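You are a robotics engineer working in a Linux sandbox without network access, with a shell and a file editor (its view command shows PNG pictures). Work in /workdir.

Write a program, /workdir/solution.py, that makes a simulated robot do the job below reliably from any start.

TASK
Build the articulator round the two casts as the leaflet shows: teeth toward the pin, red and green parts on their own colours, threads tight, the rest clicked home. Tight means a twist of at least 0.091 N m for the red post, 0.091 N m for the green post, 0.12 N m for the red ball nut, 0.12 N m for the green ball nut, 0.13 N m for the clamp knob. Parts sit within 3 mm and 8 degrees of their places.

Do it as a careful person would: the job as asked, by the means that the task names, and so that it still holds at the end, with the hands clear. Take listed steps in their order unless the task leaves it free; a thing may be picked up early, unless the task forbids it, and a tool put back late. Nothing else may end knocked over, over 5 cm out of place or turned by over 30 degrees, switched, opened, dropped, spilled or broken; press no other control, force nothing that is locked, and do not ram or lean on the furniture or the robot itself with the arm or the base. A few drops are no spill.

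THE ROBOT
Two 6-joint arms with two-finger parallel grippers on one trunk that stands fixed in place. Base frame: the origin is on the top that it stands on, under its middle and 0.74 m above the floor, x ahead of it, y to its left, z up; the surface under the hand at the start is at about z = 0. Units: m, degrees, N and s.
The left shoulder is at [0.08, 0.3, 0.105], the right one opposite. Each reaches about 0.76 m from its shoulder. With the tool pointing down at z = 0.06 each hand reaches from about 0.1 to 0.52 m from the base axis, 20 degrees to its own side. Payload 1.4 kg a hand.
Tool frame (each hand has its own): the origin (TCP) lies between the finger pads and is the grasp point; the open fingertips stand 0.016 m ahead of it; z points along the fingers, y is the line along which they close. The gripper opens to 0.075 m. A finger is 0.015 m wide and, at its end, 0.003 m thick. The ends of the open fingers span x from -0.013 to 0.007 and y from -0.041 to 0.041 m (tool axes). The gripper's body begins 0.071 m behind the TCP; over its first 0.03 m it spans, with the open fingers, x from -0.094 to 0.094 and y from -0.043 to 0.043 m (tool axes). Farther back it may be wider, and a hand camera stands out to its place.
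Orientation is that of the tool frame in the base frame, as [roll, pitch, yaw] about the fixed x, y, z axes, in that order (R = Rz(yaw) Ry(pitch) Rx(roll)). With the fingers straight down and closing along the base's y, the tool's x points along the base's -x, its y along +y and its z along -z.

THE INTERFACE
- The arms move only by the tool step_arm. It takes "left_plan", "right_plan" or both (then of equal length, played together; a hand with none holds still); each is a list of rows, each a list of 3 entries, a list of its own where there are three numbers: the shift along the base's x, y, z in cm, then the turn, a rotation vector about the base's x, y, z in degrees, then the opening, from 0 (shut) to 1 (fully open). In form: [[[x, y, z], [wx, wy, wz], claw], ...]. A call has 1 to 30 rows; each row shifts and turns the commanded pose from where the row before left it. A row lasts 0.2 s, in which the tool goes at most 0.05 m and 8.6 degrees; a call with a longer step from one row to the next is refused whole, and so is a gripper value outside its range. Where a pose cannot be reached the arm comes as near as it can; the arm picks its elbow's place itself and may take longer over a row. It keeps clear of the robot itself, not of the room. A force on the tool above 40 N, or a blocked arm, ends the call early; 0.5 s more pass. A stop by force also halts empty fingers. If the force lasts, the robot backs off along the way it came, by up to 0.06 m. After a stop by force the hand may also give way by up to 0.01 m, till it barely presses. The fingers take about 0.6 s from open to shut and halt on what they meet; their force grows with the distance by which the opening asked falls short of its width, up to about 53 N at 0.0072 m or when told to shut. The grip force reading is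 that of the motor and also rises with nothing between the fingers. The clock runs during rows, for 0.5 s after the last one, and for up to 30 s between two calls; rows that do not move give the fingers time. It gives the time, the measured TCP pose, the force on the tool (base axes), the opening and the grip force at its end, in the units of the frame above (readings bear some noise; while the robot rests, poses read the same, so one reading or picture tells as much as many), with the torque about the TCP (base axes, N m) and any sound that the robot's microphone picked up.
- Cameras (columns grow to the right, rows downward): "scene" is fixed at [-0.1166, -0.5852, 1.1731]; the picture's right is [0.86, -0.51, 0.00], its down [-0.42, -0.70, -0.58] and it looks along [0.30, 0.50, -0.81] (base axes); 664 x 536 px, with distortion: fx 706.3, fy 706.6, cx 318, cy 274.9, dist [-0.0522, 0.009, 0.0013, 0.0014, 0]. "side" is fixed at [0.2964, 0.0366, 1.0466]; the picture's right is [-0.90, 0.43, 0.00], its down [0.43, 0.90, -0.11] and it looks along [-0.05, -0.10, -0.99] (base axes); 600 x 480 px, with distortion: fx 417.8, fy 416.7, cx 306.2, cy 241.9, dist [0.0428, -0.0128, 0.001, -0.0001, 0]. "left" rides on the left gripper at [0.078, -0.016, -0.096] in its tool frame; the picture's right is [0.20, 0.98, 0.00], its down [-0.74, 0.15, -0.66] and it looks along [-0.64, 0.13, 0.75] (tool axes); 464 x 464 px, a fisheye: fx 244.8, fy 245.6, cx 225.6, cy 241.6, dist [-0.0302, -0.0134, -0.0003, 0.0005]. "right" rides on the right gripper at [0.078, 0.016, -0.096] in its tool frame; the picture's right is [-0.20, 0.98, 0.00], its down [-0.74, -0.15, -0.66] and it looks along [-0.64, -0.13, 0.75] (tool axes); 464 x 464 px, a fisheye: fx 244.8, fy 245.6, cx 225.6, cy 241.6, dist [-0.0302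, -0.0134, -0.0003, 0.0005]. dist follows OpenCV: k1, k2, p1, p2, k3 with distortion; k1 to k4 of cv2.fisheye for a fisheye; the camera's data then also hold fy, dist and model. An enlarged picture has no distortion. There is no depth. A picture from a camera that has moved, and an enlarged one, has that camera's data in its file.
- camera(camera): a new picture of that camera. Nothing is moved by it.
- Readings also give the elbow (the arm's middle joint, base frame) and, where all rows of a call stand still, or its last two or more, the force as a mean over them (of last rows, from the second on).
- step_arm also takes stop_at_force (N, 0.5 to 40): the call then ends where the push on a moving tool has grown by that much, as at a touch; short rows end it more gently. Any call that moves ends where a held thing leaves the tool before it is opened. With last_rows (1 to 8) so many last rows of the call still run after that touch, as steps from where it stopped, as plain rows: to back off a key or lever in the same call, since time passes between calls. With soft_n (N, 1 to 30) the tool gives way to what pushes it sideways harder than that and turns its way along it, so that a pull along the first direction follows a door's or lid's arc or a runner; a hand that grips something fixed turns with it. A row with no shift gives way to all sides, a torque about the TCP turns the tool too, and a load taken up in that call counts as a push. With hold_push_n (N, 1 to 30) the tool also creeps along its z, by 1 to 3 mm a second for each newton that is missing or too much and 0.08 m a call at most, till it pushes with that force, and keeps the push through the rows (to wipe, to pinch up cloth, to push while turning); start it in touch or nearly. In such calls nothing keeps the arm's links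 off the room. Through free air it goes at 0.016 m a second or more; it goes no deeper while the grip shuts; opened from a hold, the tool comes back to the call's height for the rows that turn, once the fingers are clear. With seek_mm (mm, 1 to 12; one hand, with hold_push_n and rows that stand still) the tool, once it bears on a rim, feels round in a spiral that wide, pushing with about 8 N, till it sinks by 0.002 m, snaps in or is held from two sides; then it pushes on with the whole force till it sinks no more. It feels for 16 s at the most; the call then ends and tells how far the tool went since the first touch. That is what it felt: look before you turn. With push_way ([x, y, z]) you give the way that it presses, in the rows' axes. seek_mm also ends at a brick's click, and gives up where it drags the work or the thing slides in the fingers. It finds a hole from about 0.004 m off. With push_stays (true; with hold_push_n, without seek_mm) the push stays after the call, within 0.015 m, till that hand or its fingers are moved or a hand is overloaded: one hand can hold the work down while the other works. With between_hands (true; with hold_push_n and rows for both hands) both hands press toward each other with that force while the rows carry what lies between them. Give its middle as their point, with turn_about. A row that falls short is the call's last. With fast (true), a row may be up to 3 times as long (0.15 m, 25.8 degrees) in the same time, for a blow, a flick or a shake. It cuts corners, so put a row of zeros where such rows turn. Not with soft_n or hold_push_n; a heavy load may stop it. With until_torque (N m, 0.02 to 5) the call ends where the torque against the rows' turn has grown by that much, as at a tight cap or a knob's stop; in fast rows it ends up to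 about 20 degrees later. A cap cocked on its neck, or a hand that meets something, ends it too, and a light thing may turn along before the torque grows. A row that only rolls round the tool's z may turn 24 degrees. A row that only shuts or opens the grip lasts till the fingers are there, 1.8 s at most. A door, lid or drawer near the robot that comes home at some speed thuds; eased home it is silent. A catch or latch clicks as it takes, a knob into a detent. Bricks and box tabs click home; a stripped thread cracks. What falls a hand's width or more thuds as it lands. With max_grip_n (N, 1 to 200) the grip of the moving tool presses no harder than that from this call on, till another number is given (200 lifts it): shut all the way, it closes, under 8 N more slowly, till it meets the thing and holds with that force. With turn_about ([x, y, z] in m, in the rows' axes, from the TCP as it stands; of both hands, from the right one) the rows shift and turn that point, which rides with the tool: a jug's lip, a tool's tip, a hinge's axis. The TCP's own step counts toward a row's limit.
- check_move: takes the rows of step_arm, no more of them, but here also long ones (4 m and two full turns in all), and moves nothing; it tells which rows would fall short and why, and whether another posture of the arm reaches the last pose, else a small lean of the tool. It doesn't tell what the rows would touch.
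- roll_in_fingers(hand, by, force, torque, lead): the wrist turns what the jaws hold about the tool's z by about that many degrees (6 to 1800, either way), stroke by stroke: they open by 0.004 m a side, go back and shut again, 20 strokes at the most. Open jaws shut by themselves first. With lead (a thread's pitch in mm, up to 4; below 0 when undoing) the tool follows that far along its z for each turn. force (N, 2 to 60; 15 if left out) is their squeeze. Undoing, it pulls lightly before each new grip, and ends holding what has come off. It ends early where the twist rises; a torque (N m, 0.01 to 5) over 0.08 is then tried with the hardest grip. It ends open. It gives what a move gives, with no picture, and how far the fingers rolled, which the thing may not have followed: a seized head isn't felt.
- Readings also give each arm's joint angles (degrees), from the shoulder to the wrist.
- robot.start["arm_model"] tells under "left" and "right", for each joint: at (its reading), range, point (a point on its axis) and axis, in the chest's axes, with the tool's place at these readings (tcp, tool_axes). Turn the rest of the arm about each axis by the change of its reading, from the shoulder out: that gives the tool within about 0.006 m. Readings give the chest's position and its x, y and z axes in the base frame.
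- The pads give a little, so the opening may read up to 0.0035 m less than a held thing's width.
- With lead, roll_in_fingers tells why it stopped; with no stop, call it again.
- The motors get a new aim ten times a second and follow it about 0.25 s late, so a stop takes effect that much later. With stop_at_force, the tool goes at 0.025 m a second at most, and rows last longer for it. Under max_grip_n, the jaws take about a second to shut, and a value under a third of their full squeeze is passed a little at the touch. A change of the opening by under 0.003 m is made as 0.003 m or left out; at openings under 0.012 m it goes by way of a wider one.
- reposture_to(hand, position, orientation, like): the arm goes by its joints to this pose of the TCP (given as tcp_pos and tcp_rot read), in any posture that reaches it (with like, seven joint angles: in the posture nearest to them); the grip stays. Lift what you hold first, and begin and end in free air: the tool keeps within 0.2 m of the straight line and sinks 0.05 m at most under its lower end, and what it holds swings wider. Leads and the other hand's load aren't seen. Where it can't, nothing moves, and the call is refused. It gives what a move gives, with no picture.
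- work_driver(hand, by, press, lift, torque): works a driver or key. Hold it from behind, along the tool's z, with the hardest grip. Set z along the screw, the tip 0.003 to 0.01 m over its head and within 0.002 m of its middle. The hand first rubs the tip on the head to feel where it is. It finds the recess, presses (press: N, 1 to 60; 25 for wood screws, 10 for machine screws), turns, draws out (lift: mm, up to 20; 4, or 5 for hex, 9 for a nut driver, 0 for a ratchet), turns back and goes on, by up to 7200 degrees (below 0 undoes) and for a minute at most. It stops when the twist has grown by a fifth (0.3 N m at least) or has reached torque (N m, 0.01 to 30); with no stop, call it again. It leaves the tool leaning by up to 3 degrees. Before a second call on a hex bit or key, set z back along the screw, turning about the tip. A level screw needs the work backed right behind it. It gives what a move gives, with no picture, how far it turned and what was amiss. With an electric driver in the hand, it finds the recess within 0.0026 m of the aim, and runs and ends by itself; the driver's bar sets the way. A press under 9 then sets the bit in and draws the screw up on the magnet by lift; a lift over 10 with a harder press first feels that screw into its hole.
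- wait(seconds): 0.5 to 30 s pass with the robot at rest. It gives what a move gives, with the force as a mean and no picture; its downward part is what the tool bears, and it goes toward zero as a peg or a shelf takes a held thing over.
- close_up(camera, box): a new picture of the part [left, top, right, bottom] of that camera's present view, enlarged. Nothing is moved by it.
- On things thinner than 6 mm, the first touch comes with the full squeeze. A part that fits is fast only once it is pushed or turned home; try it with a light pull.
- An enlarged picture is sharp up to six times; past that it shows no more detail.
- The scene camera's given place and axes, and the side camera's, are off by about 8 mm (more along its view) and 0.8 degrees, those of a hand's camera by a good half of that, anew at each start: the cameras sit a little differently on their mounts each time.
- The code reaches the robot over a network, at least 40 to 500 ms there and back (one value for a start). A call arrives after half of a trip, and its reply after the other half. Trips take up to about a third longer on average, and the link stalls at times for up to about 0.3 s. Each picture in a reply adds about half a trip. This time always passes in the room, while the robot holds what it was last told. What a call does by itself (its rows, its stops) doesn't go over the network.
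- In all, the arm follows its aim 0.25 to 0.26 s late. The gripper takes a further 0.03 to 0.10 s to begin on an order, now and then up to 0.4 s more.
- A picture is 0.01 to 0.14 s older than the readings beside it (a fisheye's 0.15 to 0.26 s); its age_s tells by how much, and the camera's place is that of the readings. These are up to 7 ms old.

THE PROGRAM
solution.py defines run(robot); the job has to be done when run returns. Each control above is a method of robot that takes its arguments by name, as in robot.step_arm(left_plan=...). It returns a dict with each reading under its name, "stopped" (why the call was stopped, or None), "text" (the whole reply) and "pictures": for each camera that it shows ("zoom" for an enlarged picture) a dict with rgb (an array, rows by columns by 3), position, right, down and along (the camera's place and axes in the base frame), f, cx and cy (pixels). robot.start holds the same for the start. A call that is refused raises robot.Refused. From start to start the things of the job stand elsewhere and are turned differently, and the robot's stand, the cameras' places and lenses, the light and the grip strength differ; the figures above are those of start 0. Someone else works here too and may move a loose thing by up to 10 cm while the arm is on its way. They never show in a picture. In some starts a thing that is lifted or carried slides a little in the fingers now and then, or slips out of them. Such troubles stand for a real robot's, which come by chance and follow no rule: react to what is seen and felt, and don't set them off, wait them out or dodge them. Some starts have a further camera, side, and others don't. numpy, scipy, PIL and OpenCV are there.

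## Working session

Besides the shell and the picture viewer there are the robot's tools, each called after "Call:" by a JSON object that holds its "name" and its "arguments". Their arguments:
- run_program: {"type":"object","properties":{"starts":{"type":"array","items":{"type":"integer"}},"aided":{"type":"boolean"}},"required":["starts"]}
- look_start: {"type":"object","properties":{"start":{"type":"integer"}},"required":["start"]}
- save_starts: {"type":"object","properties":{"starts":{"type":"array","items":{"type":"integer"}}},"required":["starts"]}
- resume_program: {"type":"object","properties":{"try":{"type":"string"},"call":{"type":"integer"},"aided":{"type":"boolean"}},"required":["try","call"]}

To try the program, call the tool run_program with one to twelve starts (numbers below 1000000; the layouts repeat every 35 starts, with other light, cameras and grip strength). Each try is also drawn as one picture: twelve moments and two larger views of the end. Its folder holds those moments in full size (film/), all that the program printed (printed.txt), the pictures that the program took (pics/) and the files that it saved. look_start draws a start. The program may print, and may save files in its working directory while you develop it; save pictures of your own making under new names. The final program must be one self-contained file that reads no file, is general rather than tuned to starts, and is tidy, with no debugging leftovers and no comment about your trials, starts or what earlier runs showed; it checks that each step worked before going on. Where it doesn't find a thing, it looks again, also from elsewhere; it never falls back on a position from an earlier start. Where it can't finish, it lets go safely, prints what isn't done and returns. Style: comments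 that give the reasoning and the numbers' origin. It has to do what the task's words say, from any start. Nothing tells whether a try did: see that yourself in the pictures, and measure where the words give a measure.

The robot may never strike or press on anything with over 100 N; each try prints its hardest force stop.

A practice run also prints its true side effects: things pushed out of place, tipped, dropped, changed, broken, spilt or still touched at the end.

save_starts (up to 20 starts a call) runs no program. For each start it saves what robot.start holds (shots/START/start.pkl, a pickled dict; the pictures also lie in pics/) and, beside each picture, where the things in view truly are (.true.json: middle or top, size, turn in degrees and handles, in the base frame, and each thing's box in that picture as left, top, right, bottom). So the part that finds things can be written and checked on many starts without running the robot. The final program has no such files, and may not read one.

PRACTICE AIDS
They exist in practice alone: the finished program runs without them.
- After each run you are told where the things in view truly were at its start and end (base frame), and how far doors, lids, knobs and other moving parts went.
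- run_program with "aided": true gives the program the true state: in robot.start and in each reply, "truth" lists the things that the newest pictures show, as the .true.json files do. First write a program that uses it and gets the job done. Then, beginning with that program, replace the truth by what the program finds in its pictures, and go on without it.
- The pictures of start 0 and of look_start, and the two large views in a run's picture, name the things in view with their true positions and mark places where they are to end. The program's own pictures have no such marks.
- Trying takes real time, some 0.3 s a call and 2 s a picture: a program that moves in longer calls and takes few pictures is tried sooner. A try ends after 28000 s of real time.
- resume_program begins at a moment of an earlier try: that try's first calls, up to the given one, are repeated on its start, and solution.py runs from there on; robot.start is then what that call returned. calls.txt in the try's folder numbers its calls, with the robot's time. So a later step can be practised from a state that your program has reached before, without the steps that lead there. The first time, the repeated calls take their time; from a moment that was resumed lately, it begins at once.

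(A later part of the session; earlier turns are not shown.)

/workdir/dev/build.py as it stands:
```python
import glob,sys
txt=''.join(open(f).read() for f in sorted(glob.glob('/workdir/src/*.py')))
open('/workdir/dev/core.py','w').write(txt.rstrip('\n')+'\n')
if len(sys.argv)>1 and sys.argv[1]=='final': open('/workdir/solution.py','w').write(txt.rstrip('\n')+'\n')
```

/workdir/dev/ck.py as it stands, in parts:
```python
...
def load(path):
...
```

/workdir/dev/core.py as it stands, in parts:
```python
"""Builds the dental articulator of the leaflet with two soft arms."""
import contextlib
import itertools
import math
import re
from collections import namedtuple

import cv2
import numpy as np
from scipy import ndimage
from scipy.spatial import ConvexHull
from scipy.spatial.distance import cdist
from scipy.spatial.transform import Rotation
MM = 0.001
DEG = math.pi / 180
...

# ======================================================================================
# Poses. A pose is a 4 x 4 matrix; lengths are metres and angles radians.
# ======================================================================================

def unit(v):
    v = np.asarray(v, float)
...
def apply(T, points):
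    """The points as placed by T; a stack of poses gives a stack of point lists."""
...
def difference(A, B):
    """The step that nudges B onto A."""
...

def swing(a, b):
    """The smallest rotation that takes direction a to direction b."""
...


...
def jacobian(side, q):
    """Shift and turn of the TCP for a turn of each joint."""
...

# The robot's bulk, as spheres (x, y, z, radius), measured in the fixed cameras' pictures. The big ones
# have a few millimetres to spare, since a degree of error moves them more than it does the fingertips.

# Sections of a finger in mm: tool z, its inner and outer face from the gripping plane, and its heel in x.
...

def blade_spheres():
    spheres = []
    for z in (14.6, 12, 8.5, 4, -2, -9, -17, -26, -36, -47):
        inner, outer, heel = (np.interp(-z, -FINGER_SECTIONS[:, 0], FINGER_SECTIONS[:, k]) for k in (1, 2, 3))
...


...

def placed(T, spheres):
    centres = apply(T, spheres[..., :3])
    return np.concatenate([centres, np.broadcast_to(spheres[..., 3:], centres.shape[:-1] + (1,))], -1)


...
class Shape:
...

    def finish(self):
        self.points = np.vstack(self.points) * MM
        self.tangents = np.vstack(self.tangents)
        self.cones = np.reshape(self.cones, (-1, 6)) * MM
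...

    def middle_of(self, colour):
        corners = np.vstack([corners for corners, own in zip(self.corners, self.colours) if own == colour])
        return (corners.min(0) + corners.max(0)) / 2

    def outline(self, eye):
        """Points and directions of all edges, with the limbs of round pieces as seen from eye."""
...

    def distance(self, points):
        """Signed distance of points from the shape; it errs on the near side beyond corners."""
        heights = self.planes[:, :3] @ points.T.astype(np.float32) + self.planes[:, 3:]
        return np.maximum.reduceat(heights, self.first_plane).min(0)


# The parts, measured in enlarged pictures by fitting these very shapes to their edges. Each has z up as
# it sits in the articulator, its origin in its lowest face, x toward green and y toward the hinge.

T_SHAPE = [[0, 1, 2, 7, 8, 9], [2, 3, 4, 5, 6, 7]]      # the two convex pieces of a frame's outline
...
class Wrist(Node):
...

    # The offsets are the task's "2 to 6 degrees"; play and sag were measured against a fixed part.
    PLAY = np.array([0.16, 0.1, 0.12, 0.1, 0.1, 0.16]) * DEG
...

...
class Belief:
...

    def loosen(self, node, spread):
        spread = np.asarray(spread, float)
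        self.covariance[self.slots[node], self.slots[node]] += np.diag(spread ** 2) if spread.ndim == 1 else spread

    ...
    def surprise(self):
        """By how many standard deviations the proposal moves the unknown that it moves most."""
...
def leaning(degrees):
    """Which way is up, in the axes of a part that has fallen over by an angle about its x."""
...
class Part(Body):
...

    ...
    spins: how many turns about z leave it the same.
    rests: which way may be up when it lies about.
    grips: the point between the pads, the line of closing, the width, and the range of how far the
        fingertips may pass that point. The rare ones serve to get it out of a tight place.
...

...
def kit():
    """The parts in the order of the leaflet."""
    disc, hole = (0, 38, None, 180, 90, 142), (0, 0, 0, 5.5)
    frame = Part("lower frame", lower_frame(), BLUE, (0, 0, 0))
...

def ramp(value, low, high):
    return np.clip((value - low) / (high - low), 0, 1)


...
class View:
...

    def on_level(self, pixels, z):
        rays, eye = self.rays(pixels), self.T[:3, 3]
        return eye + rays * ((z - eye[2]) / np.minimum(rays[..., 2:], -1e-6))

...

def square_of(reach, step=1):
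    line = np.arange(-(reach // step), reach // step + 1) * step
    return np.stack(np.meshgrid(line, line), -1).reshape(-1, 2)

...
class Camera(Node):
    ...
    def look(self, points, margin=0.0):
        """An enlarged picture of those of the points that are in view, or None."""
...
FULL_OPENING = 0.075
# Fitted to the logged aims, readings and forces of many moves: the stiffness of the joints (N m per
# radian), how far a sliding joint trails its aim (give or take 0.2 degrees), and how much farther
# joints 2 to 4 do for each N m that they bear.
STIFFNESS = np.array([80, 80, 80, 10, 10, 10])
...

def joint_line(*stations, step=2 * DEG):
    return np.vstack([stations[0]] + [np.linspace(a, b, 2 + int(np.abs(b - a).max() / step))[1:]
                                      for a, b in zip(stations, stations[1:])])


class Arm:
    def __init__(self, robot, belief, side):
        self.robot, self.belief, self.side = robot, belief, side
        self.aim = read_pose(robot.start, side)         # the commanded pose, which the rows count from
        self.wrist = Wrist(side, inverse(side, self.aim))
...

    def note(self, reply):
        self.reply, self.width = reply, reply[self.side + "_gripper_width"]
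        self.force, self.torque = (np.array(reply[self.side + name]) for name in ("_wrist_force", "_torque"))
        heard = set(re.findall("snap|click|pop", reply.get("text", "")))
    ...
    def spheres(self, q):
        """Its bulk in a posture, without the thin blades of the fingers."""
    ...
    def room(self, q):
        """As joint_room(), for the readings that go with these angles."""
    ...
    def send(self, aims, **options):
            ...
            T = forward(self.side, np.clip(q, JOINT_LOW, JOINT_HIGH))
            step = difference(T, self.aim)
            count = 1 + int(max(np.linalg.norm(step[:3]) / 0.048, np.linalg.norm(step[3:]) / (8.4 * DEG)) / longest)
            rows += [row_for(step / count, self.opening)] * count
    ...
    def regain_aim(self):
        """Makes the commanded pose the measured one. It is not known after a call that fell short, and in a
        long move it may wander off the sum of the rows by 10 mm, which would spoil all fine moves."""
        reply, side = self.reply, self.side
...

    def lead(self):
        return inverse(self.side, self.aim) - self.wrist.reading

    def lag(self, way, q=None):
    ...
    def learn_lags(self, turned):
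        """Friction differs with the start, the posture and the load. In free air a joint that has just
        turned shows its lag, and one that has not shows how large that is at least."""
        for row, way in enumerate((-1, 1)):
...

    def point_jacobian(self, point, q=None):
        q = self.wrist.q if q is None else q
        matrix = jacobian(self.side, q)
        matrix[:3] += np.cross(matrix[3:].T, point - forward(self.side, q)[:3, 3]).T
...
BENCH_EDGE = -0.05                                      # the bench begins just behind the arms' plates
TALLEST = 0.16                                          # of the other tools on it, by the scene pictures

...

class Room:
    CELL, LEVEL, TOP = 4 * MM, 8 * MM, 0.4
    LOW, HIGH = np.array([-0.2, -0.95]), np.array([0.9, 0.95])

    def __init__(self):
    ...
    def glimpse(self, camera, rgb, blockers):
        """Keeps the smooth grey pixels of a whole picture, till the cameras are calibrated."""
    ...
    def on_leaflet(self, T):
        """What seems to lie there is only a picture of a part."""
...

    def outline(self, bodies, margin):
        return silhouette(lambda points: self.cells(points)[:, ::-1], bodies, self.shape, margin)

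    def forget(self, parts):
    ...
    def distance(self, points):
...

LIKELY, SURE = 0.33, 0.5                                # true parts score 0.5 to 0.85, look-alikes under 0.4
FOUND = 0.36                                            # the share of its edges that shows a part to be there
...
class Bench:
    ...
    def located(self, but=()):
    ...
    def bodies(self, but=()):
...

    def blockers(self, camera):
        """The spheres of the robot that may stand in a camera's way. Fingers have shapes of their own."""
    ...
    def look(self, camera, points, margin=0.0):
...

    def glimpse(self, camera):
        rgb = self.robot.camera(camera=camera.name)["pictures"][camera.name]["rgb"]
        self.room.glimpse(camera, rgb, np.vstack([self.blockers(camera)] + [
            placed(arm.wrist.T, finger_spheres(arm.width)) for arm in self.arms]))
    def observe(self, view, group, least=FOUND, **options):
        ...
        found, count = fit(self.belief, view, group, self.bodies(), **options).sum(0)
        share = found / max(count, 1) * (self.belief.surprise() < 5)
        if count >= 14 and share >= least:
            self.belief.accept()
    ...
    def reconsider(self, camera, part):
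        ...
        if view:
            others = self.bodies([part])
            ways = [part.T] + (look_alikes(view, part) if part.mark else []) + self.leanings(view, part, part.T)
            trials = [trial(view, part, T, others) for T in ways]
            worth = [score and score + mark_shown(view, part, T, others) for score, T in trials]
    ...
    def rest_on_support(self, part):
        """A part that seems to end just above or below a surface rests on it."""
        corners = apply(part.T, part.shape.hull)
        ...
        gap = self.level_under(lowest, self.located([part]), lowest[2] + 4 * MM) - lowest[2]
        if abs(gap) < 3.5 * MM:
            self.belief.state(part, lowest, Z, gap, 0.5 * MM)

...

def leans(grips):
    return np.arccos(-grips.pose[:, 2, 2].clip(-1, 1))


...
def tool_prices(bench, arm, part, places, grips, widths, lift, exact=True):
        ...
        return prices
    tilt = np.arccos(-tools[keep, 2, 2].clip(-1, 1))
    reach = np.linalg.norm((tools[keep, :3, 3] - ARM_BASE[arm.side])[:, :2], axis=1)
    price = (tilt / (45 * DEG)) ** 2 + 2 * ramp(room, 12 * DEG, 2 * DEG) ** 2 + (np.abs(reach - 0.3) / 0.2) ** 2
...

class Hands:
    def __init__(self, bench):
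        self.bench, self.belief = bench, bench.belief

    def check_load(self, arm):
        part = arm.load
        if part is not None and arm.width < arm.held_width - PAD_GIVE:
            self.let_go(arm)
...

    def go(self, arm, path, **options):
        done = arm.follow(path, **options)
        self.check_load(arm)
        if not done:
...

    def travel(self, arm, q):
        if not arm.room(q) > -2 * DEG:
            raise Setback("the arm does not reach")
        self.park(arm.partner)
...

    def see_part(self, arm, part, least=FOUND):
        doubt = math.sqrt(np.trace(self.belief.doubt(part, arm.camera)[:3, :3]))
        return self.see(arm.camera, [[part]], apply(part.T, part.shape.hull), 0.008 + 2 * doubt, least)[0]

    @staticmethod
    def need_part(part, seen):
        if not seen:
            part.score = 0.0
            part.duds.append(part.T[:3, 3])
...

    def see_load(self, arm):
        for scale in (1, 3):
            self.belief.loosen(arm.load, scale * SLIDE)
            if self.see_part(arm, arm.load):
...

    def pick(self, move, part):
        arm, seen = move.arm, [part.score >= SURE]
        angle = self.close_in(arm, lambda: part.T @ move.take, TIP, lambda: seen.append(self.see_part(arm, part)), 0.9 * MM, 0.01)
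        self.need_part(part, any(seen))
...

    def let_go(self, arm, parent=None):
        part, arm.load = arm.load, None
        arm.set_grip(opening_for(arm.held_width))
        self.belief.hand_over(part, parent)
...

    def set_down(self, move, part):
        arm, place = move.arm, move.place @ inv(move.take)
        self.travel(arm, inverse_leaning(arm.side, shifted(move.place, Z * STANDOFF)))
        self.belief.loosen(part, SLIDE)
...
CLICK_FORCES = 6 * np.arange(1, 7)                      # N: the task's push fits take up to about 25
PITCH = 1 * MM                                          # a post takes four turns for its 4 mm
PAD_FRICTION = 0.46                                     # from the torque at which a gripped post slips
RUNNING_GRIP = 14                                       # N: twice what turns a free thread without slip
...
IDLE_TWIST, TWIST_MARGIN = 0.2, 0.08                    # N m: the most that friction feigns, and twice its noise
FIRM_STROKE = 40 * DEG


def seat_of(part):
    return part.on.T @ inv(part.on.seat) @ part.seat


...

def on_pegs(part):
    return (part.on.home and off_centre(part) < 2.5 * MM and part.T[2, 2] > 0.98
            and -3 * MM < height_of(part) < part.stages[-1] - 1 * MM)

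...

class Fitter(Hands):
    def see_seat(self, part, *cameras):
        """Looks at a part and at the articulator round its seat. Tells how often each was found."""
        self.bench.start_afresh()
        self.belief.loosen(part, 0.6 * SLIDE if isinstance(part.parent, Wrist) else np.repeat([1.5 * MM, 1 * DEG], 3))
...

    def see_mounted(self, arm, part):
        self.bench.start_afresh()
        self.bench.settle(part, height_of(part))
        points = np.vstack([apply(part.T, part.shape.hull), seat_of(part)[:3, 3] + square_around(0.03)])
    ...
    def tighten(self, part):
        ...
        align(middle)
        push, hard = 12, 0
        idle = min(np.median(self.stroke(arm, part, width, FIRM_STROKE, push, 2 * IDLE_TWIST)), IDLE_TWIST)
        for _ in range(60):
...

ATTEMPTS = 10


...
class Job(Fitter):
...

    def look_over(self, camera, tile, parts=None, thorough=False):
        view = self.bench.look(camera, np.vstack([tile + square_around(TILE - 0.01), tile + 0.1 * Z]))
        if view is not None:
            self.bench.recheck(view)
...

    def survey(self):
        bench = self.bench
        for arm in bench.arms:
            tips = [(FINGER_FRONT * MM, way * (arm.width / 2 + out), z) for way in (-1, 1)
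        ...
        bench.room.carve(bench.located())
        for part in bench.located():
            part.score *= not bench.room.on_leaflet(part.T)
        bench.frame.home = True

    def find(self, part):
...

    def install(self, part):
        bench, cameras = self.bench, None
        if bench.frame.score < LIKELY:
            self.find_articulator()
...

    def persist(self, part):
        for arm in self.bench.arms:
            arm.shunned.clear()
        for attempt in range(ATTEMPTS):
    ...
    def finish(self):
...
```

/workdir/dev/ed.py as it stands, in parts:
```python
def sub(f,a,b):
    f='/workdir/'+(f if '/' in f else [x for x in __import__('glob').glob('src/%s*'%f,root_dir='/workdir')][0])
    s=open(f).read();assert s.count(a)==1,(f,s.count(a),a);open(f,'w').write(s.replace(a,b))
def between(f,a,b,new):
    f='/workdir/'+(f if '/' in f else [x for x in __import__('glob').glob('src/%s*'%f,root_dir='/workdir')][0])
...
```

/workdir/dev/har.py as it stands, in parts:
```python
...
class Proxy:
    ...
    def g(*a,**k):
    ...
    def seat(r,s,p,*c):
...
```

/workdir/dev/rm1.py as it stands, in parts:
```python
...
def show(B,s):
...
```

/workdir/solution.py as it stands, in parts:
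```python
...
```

```bash
cd /workdir; cp -r src tmp/src_ctx15; cat > tmp/e1.py <<'EOF'
import sys;sys.path.insert(0,'/workdir/dev')
from ed import *
sub('00','"""Builds the dental articulator of the leaflet with two soft arms."""','''"""Builds the dental articulator of the leaflet with two soft arms.

The leaflet's order is: lower frame, posts, cross bar, ball nuts, black plate and pin table, lower cast,
upper cast, orange plate, upper frame, guide pin and clamp knob, support pin and joint caps.

The pegs forgive about a millimetre, while the arms' readings are off by degrees. So nothing is done by
the readings alone. All cameras first survey the bench, and each part is found by laying the edges of its
shape on the pictures. The same fits calibrate the arms and the cameras. Each part is then taken (by way
of the bench if it needs another grip or hand), lowered on its pegs while the other hand's camera watches
from the side, and screwed tight or clicked home. A step counts only once it has been seen, felt or heard
to have worked; otherwise the hands are cleared and it is begun again from a new look.
"""''')
sub('22','''# The robot's bulk, as spheres (x, y, z, radius), measured in the fixed cameras' pictures. The big ones
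# have a few millimetres to spare, since a degree of error moves them more than it does the fingertips.
''','''# ======================================================================================
# The robot's bulk, as spheres (x, y, z, radius), measured in the fixed cameras' pictures. The big ones
# have a few millimetres to spare, since a degree of error moves them more than it does the fingertips.
# ======================================================================================
''')
sub('32','''# The parts, measured in enlarged pictures by fitting these very shapes to their edges. Each has z up as
# it sits in the articulator, its origin in its lowest face, x toward green and y toward the hinge.
''','''# ======================================================================================
# The parts, measured in enlarged pictures by fitting these very shapes to their edges. Each has z up as
# it sits in the articulator, its origin in its lowest face, x toward green and y toward the hinge.
# ======================================================================================
''')
sub('10','''def swing(a, b):''','''def swing(a, b):''')
sub('22','''def placed(T, spheres):
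''','''def placed(T, spheres):
    """As apply(), for spheres."""
''')
sub('22','''def blade_spheres():
''','''def blade_spheres():
    """One finger, from its gripping plane outward. The spheres grow with its thickness."""
''')
sub('30','''    def finish(self):
''','''    def finish(self):
        """Also works out the planes of the pieces, and the bounds for quick tests."""
''')
sub('30','''    def middle_of(self, colour):
''','''    def middle_of(self, colour):
        """The middle of those pieces that have a colour."""
''')
sub('36','''    # The offsets are the task's "2 to 6 degrees"; play and sag were measured against a fixed part.''',
'''    # The offsets add up to the task's "2 to 6 degrees"; play and sag are measured against a fixed part.''')
sub('36','''    def loosen(self, node, spread):
''','''    def loosen(self, node, spread):
        """Allows for a node's having moved, by standard deviations or a covariance."""
''')
sub('38','''    rests: which way may be up when it lies about.
''','''    rests: which way may be up when it lies about, as angles for leaning().
''')
sub('38','''    """The parts in the order of the leaflet."""
''','''    """The parts in the order of the leaflet. Seats and travels follow from the shapes' heights and pegs."""
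''')
sub('40','''def ramp(value, low, high):
''','''def ramp(value, low, high):
    """Goes from 0 at low to 1 at high, either way round."""
''')
sub('40','''    def on_level(self, pixels, z):
''','''    def on_level(self, pixels, z):
        """The points at a height that the pixels show."""
''')
sub('40','''def square_of(reach, step=1):
    line = np.arange(-(reach // step), reach // step + 1) * step
''','''def square_of(reach):
    """All pairs of whole numbers up to a size."""
    line = np.arange(-reach, reach + 1)
''')
sub('50','''# Fitted to the logged aims, readings and forces of many moves: the stiffness of the joints (N m per
# radian), how far a sliding joint trails its aim (give or take 0.2 degrees), and how much farther
# joints 2 to 4 do for each N m that they bear.''','''# A joint is a spring with dry friction. These are measured by the gap between aim and reading: the
# stiffness (N m per radian), how far a sliding joint trails its aim (give or take 0.2 degrees), and how
# much farther joints 2 to 4 do for each N m that they bear.''')
sub('50','''        """Friction differs with the start, the posture and the load. In free air a joint that has just
        turned shows its lag, and one that has not shows how large that is at least."""''','''        """Friction changes with the posture and the load. In free air a joint that has just turned shows
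        its lag, and one that has not shows how large that is at least."""''')
sub('50','''class Arm:
''','''class Arm:
    """Moves are planned in joint angles, since friction acts joint by joint, and are sent as rows."""

''')
sub('50','''    def note(self, reply):
''','''    def note(self, reply):
        """Takes in the readings of a reply, and counts the clicks that it tells of."""
''')
sub('50','''def joint_line(*stations, step=2 * DEG):
''','''def joint_line(*stations, step=2 * DEG):
    """A dense joint path through some postures."""
''')
sub('50','''    def lead(self):
''','''    def lead(self):
        """How far the aim of each joint is ahead of its reading."""
''')
sub('50','''    def point_jacobian(self, point, q=None):
''','''    def point_jacobian(self, point, q=None):
        """As jacobian(), for another point that rides with the hand."""
''')
sub('50','''            step = difference(T, self.aim)
            count = 1''','''            step = difference(T, self.aim)              # cut into rows just under the longest that are allowed
            count = 1''')
sub('50','''        """Makes the commanded pose the measured one. It is not known after a call that fell short, and in a
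        long move it may wander off the sum of the rows by 10 mm, which would spoil all fine moves."""''',
'''        """Makes the commanded pose the measured one. It is not known after a call that fell short, and a
        long move can leave it millimetres off the sum of the rows, which would spoil all fine moves."""''')
sub('62','''TALLEST = 0.16                                          # of the other tools on it, by the scene pictures''',
'''TALLEST = 0.16                                          # of the other tools on it, measured in pictures''')
sub('62','''class Room:
''','''class Room:
    """A map of how high unknown things may stand, and of the distance from them at each level."""

''')
sub('62','''    def outline(self, bodies, margin):
''','''    def outline(self, bodies, margin):
        """The cells under some bodies, grown by a margin."""
''')
sub('62','''    def distance(self, points):
''','''    def distance(self, points):
        """How far points are from the bench top and the unknown things on it."""
''')
sub('64','''LIKELY, SURE = 0.33, 0.5                                # true parts score 0.5 to 0.85, look-alikes under 0.4''',
'''LIKELY, SURE = 0.33, 0.5                                # a part in plain view scores over 0.5, a look-alike under 0.4''')
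sub('64','''    def blockers(self, camera):''','''    def blockers(self, camera):''')
sub('64','''    def glimpse(self, camera):
''','''    def glimpse(self, camera):
        """Takes a whole picture for the map of the room."""
''')
sub('64','''        share = found / max(count, 1) * (self.belief.surprise() < 5)
''','''        share = found / max(count, 1) * (self.belief.surprise() < 5)    # a bigger jump is a fit to wrong edges
''')
sub('64','''        """A part that seems to end just above or below a surface rests on it."""''','''        """A part that seems to end just above a surface, or below it, rests on it."""''')
sub('64','''        if abs(gap) < 3.5 * MM:
            self.belief.state''','''        if gap > -3.5 * MM:
            self.belief.loosen(part, [0, 0, max(gap - 2 * MM, 0), 0, 0, 0])
            self.belief.state''')
sub('66','''def leans(grips):
''','''def leans(grips):
    """How far from upright each grip holds the hand when the part is in its seat."""
''')
sub('66','''    tilt = np.arccos(-tools[keep, 2, 2].clip(-1, 1))
''','''    # An upright hand at half reach, far from the joints' ends, sags least and can still be corrected.
    tilt = np.arccos(-tools[keep, 2, 2].clip(-1, 1))
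''')
sub('70','''class Hands:
''','''class Hands:
    """Picking up and setting down. Each step raises Setback where it has not worked."""

''')
sub('70','''    def check_load(self, arm):
''','''    def check_load(self, arm):
        """Fingers that have closed past a part's width have missed or lost it."""
''')
sub('70','''    def go(self, arm, path, **options):
''','''    def go(self, arm, path, **options):
        """Follows a path. A posture in which the arm is stopped is avoided from then on."""
''')
sub('70','''    def travel(self, arm, q):
''','''    def travel(self, arm, q):
        """A long move, with the other arm out of the way."""
''')
sub('70','''    def see_part(self, arm, part, least=FOUND):
''','''    def see_part(self, arm, part, least=FOUND):
        """Looks at a part with a hand's camera, the wider the less sure its place is."""
''')
sub('70','''    def need_part(part, seen):
''','''    def need_part(part, seen):
        """A part that has been moved away, or was mistaken, has to be sought anew."""
''')
sub('70','''    def see_load(self, arm):
''','''    def see_load(self, arm):
        """Finds out how a part sits in the fingers now, allowing for a bigger slide if need be."""
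''')
sub('70','''    def pick(self, move, part):
''','''    def pick(self, move, part):
        """Grips a part from just above it, lifts it, and checks it by width and by sight."""
''')
sub('70','''    def let_go(self, arm, parent=None):
''','''    def let_go(self, arm, parent=None):
        """Opens only as far as is needed, so that the fingers touch nothing beside the part."""
''')
sub('70','''    def set_down(self, move, part):
''','''    def set_down(self, move, part):
        """Puts a held part on the bench, and looks where it has come to rest."""
''')
sub('74','''def seat_of(part):
''','''def seat_of(part):
    """Where a part belongs, going by where the part that carries it really is."""
''')
sub('74','''def on_pegs(part):
''','''def on_pegs(part):
    """Whether a part is centred, upright and down past the tips of its pegs."""
''')
sub('74','''class Fitter(Hands):
''','''class Fitter(Hands):
    """Putting parts on their pegs, clicking them home and screwing them tight."""

''')
sub('74','''    def see_mounted(self, arm, part):
''','''    def see_mounted(self, arm, part):
        """Looks at a part that is on its pegs, as one thing with the articulator."""
''')
sub('74','''PITCH = 1 * MM                                          # a post takes four turns for its 4 mm
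PAD_FRICTION = 0.46                                     # from the torque at which a gripped post slips''',
'''PITCH = 1 * MM                                          # the threads are M6
PAD_FRICTION = 0.46                                     # measured by the torque at which a gripped post slips''')
sub('74','''FIRM_STROKE = 40 * DEG
''','''FIRM_STROKE = 40 * DEG                                  # enough to wind the wrist's spring up many times over
''')
sub('74','''        push, hard = 12, 0
''','''        # The first stroke, on a thread that still runs free, shows what twist is read without any.
        push, hard = 12, 0
''')
sub('80','''ATTEMPTS = 10
''','''ATTEMPTS = 10                                           # for each part, each from a new look and in a new way
''')
sub('80','''    def look_over(self, camera, tile, parts=None, thorough=False):
''','''    def look_over(self, camera, tile, parts=None, thorough=False):
        """Checks the known parts in a square of the bench, and seeks the missing ones there."""
''')
sub('80','''    def survey(self):
''','''    def survey(self):
        """Calibrates each hand's camera by its own fingers, and then has all cameras look the bench over."""
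''')
sub('80','''        for part in bench.located():
            part.score *= not bench.room.on_leaflet(part.T)
        bench.frame.home = True
''','''        for part in bench.located():
            part.score *= not bench.room.on_leaflet(part.T)
        bench.frame.home = True                         # the articulator is built where its lower frame stands
''')
sub('80','''    def install(self, part):
''','''    def install(self, part):
        """Carries on with a part from wherever it is: on the bench, in a hand, or on its pegs."""
''')
sub('80','''    def persist(self, part):
''','''    def persist(self, part):
        """Installs a part, and begins again after a setback: every other time with a new grip."""
''')
sub('80','''    def finish(self):
''','''    def finish(self):
        """Sets down whatever is still held and parks both arms, as far as that can be done."""
''')
EOF
python3 tmp/e1.py; grep -n "square_of(" src/* | head
python3 - <<'EOF'
import glob,re
# exactly two blank lines between the files
fs=sorted(glob.glob('/workdir/src/*.py'))
for i,f in enumerate(fs):
    s=open(f).read().strip('\n')+'\n'
    open(f,'w').write(('\n\n' if i else '')+s)
EOF
python3 dev/build.py final; cd dev; python3 lint.py | tail -20; cd ..; grep -n -i -E "start [0-9]|earlier run|trial|debug|TODO|open\(|pickle" solution.py | head -30; awk 'length>130' solution.py; python3 -c "import solution"; wc solution.py
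```

```text
src/40_view.py:274:def square_of(reach):
src/40_view.py:295:    shifts = square_of(min(int(reach / shrink), 70))
src/64_bench.py:16:    return at_height(square_of(1)[[0, 2, 6, 8]] * half, 0)
unused local sides lathe 345
unused local side horseshoe 504
unused local k horseshoe 504
unused local uu steps 1007
unused local uv steps 1007
unused local vv steps 1007
unused local tolerance fit 1197
unused local times follow 1419
unused local start sink 1489
unused local rest ease_off 1499
unused local middle look_alikes 1617
unused local turns look_alikes 1617
unused local others reconsider 1858
unused local grey search 1899
unused local tips plan_route 2222
unused local spheres plan_viewpoint 2277
unused local view see 2428
longest line 130
1640:def trial(view, part, T, others):
1864:            trials = [trial(view, part, T, others) for T in ways]
1865:            worth = [score and score + mark_shown(view, part, T, others) for score, T in trials]
1867:                self.admit(view, part, trials[np.argmax(worth)][1], max(part.score, trials[np.argmax(worth)][0]))
1910:                score, T = max((trial(view, part, way, self.bodies([part])) for way in ways), key=lambda tried: tried[0])
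2943:            score, T = trial(view, part, seat, bench.bodies([part])) if view else (0.0, seat)
  3075  20749 165140 solution.py
```

```bash
cd /workdir; python3 - <<'EOF'
import sys,glob,re;sys.path.insert(0,'/workdir/dev')
from ed import *
sub('74','# the threads are M6','# measured: a post takes four turns for its 4 mm')
for f in glob.glob('/workdir/src/*.py')+[g for g in glob.glob('/workdir/dev/*.py') if not g.endswith('core.py')]:
    s=open(f).read();t=re.sub(r'\btrial\(','fit_alone(',s)
    if 'src/' in f: t=re.sub(r'\btrials\b','fits',t)
    if t!=s: open(f,'w').write(t);print(f)
sub('64','''                score, T = max((fit_alone(view, part, way, self.bodies([part])) for way in ways), key=lambda tried: tried[0])
''','''                others = self.bodies([part])
                score, T = max((fit_alone(view, part, way, others) for way in ways), key=lambda tried: tried[0])
''')
EOF
python3 dev/build.py final; python3 -c "import solution"; awk 'length>130' solution.py; grep -n "fits" solution.py | head; grep -n "trial" dev/har.py dev/tru.py
```

```text
/workdir/src/60_find.py
/workdir/src/80_job.py
/workdir/src/64_bench.py
/workdir/dev/rc.py
/workdir/dev/ap.py
8:shape on the pictures. The same fits calibrate the arms and the cameras. Each part is then taken (by way
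1258:        # that fits inside the corners of the rectangle that is wanted.
1864:            fits = [fit_alone(view, part, T, others) for T in ways]
1865:            worth = [score and score + mark_shown(view, part, T, others) for score, T in fits]
1867:                self.admit(view, part, fits[np.argmax(worth)][1], max(part.score, fits[np.argmax(worth)][0]))
2552:CLICK_FORCES = 6 * np.arange(1, 7)                      # N: the task's push fits take up to about 25
```

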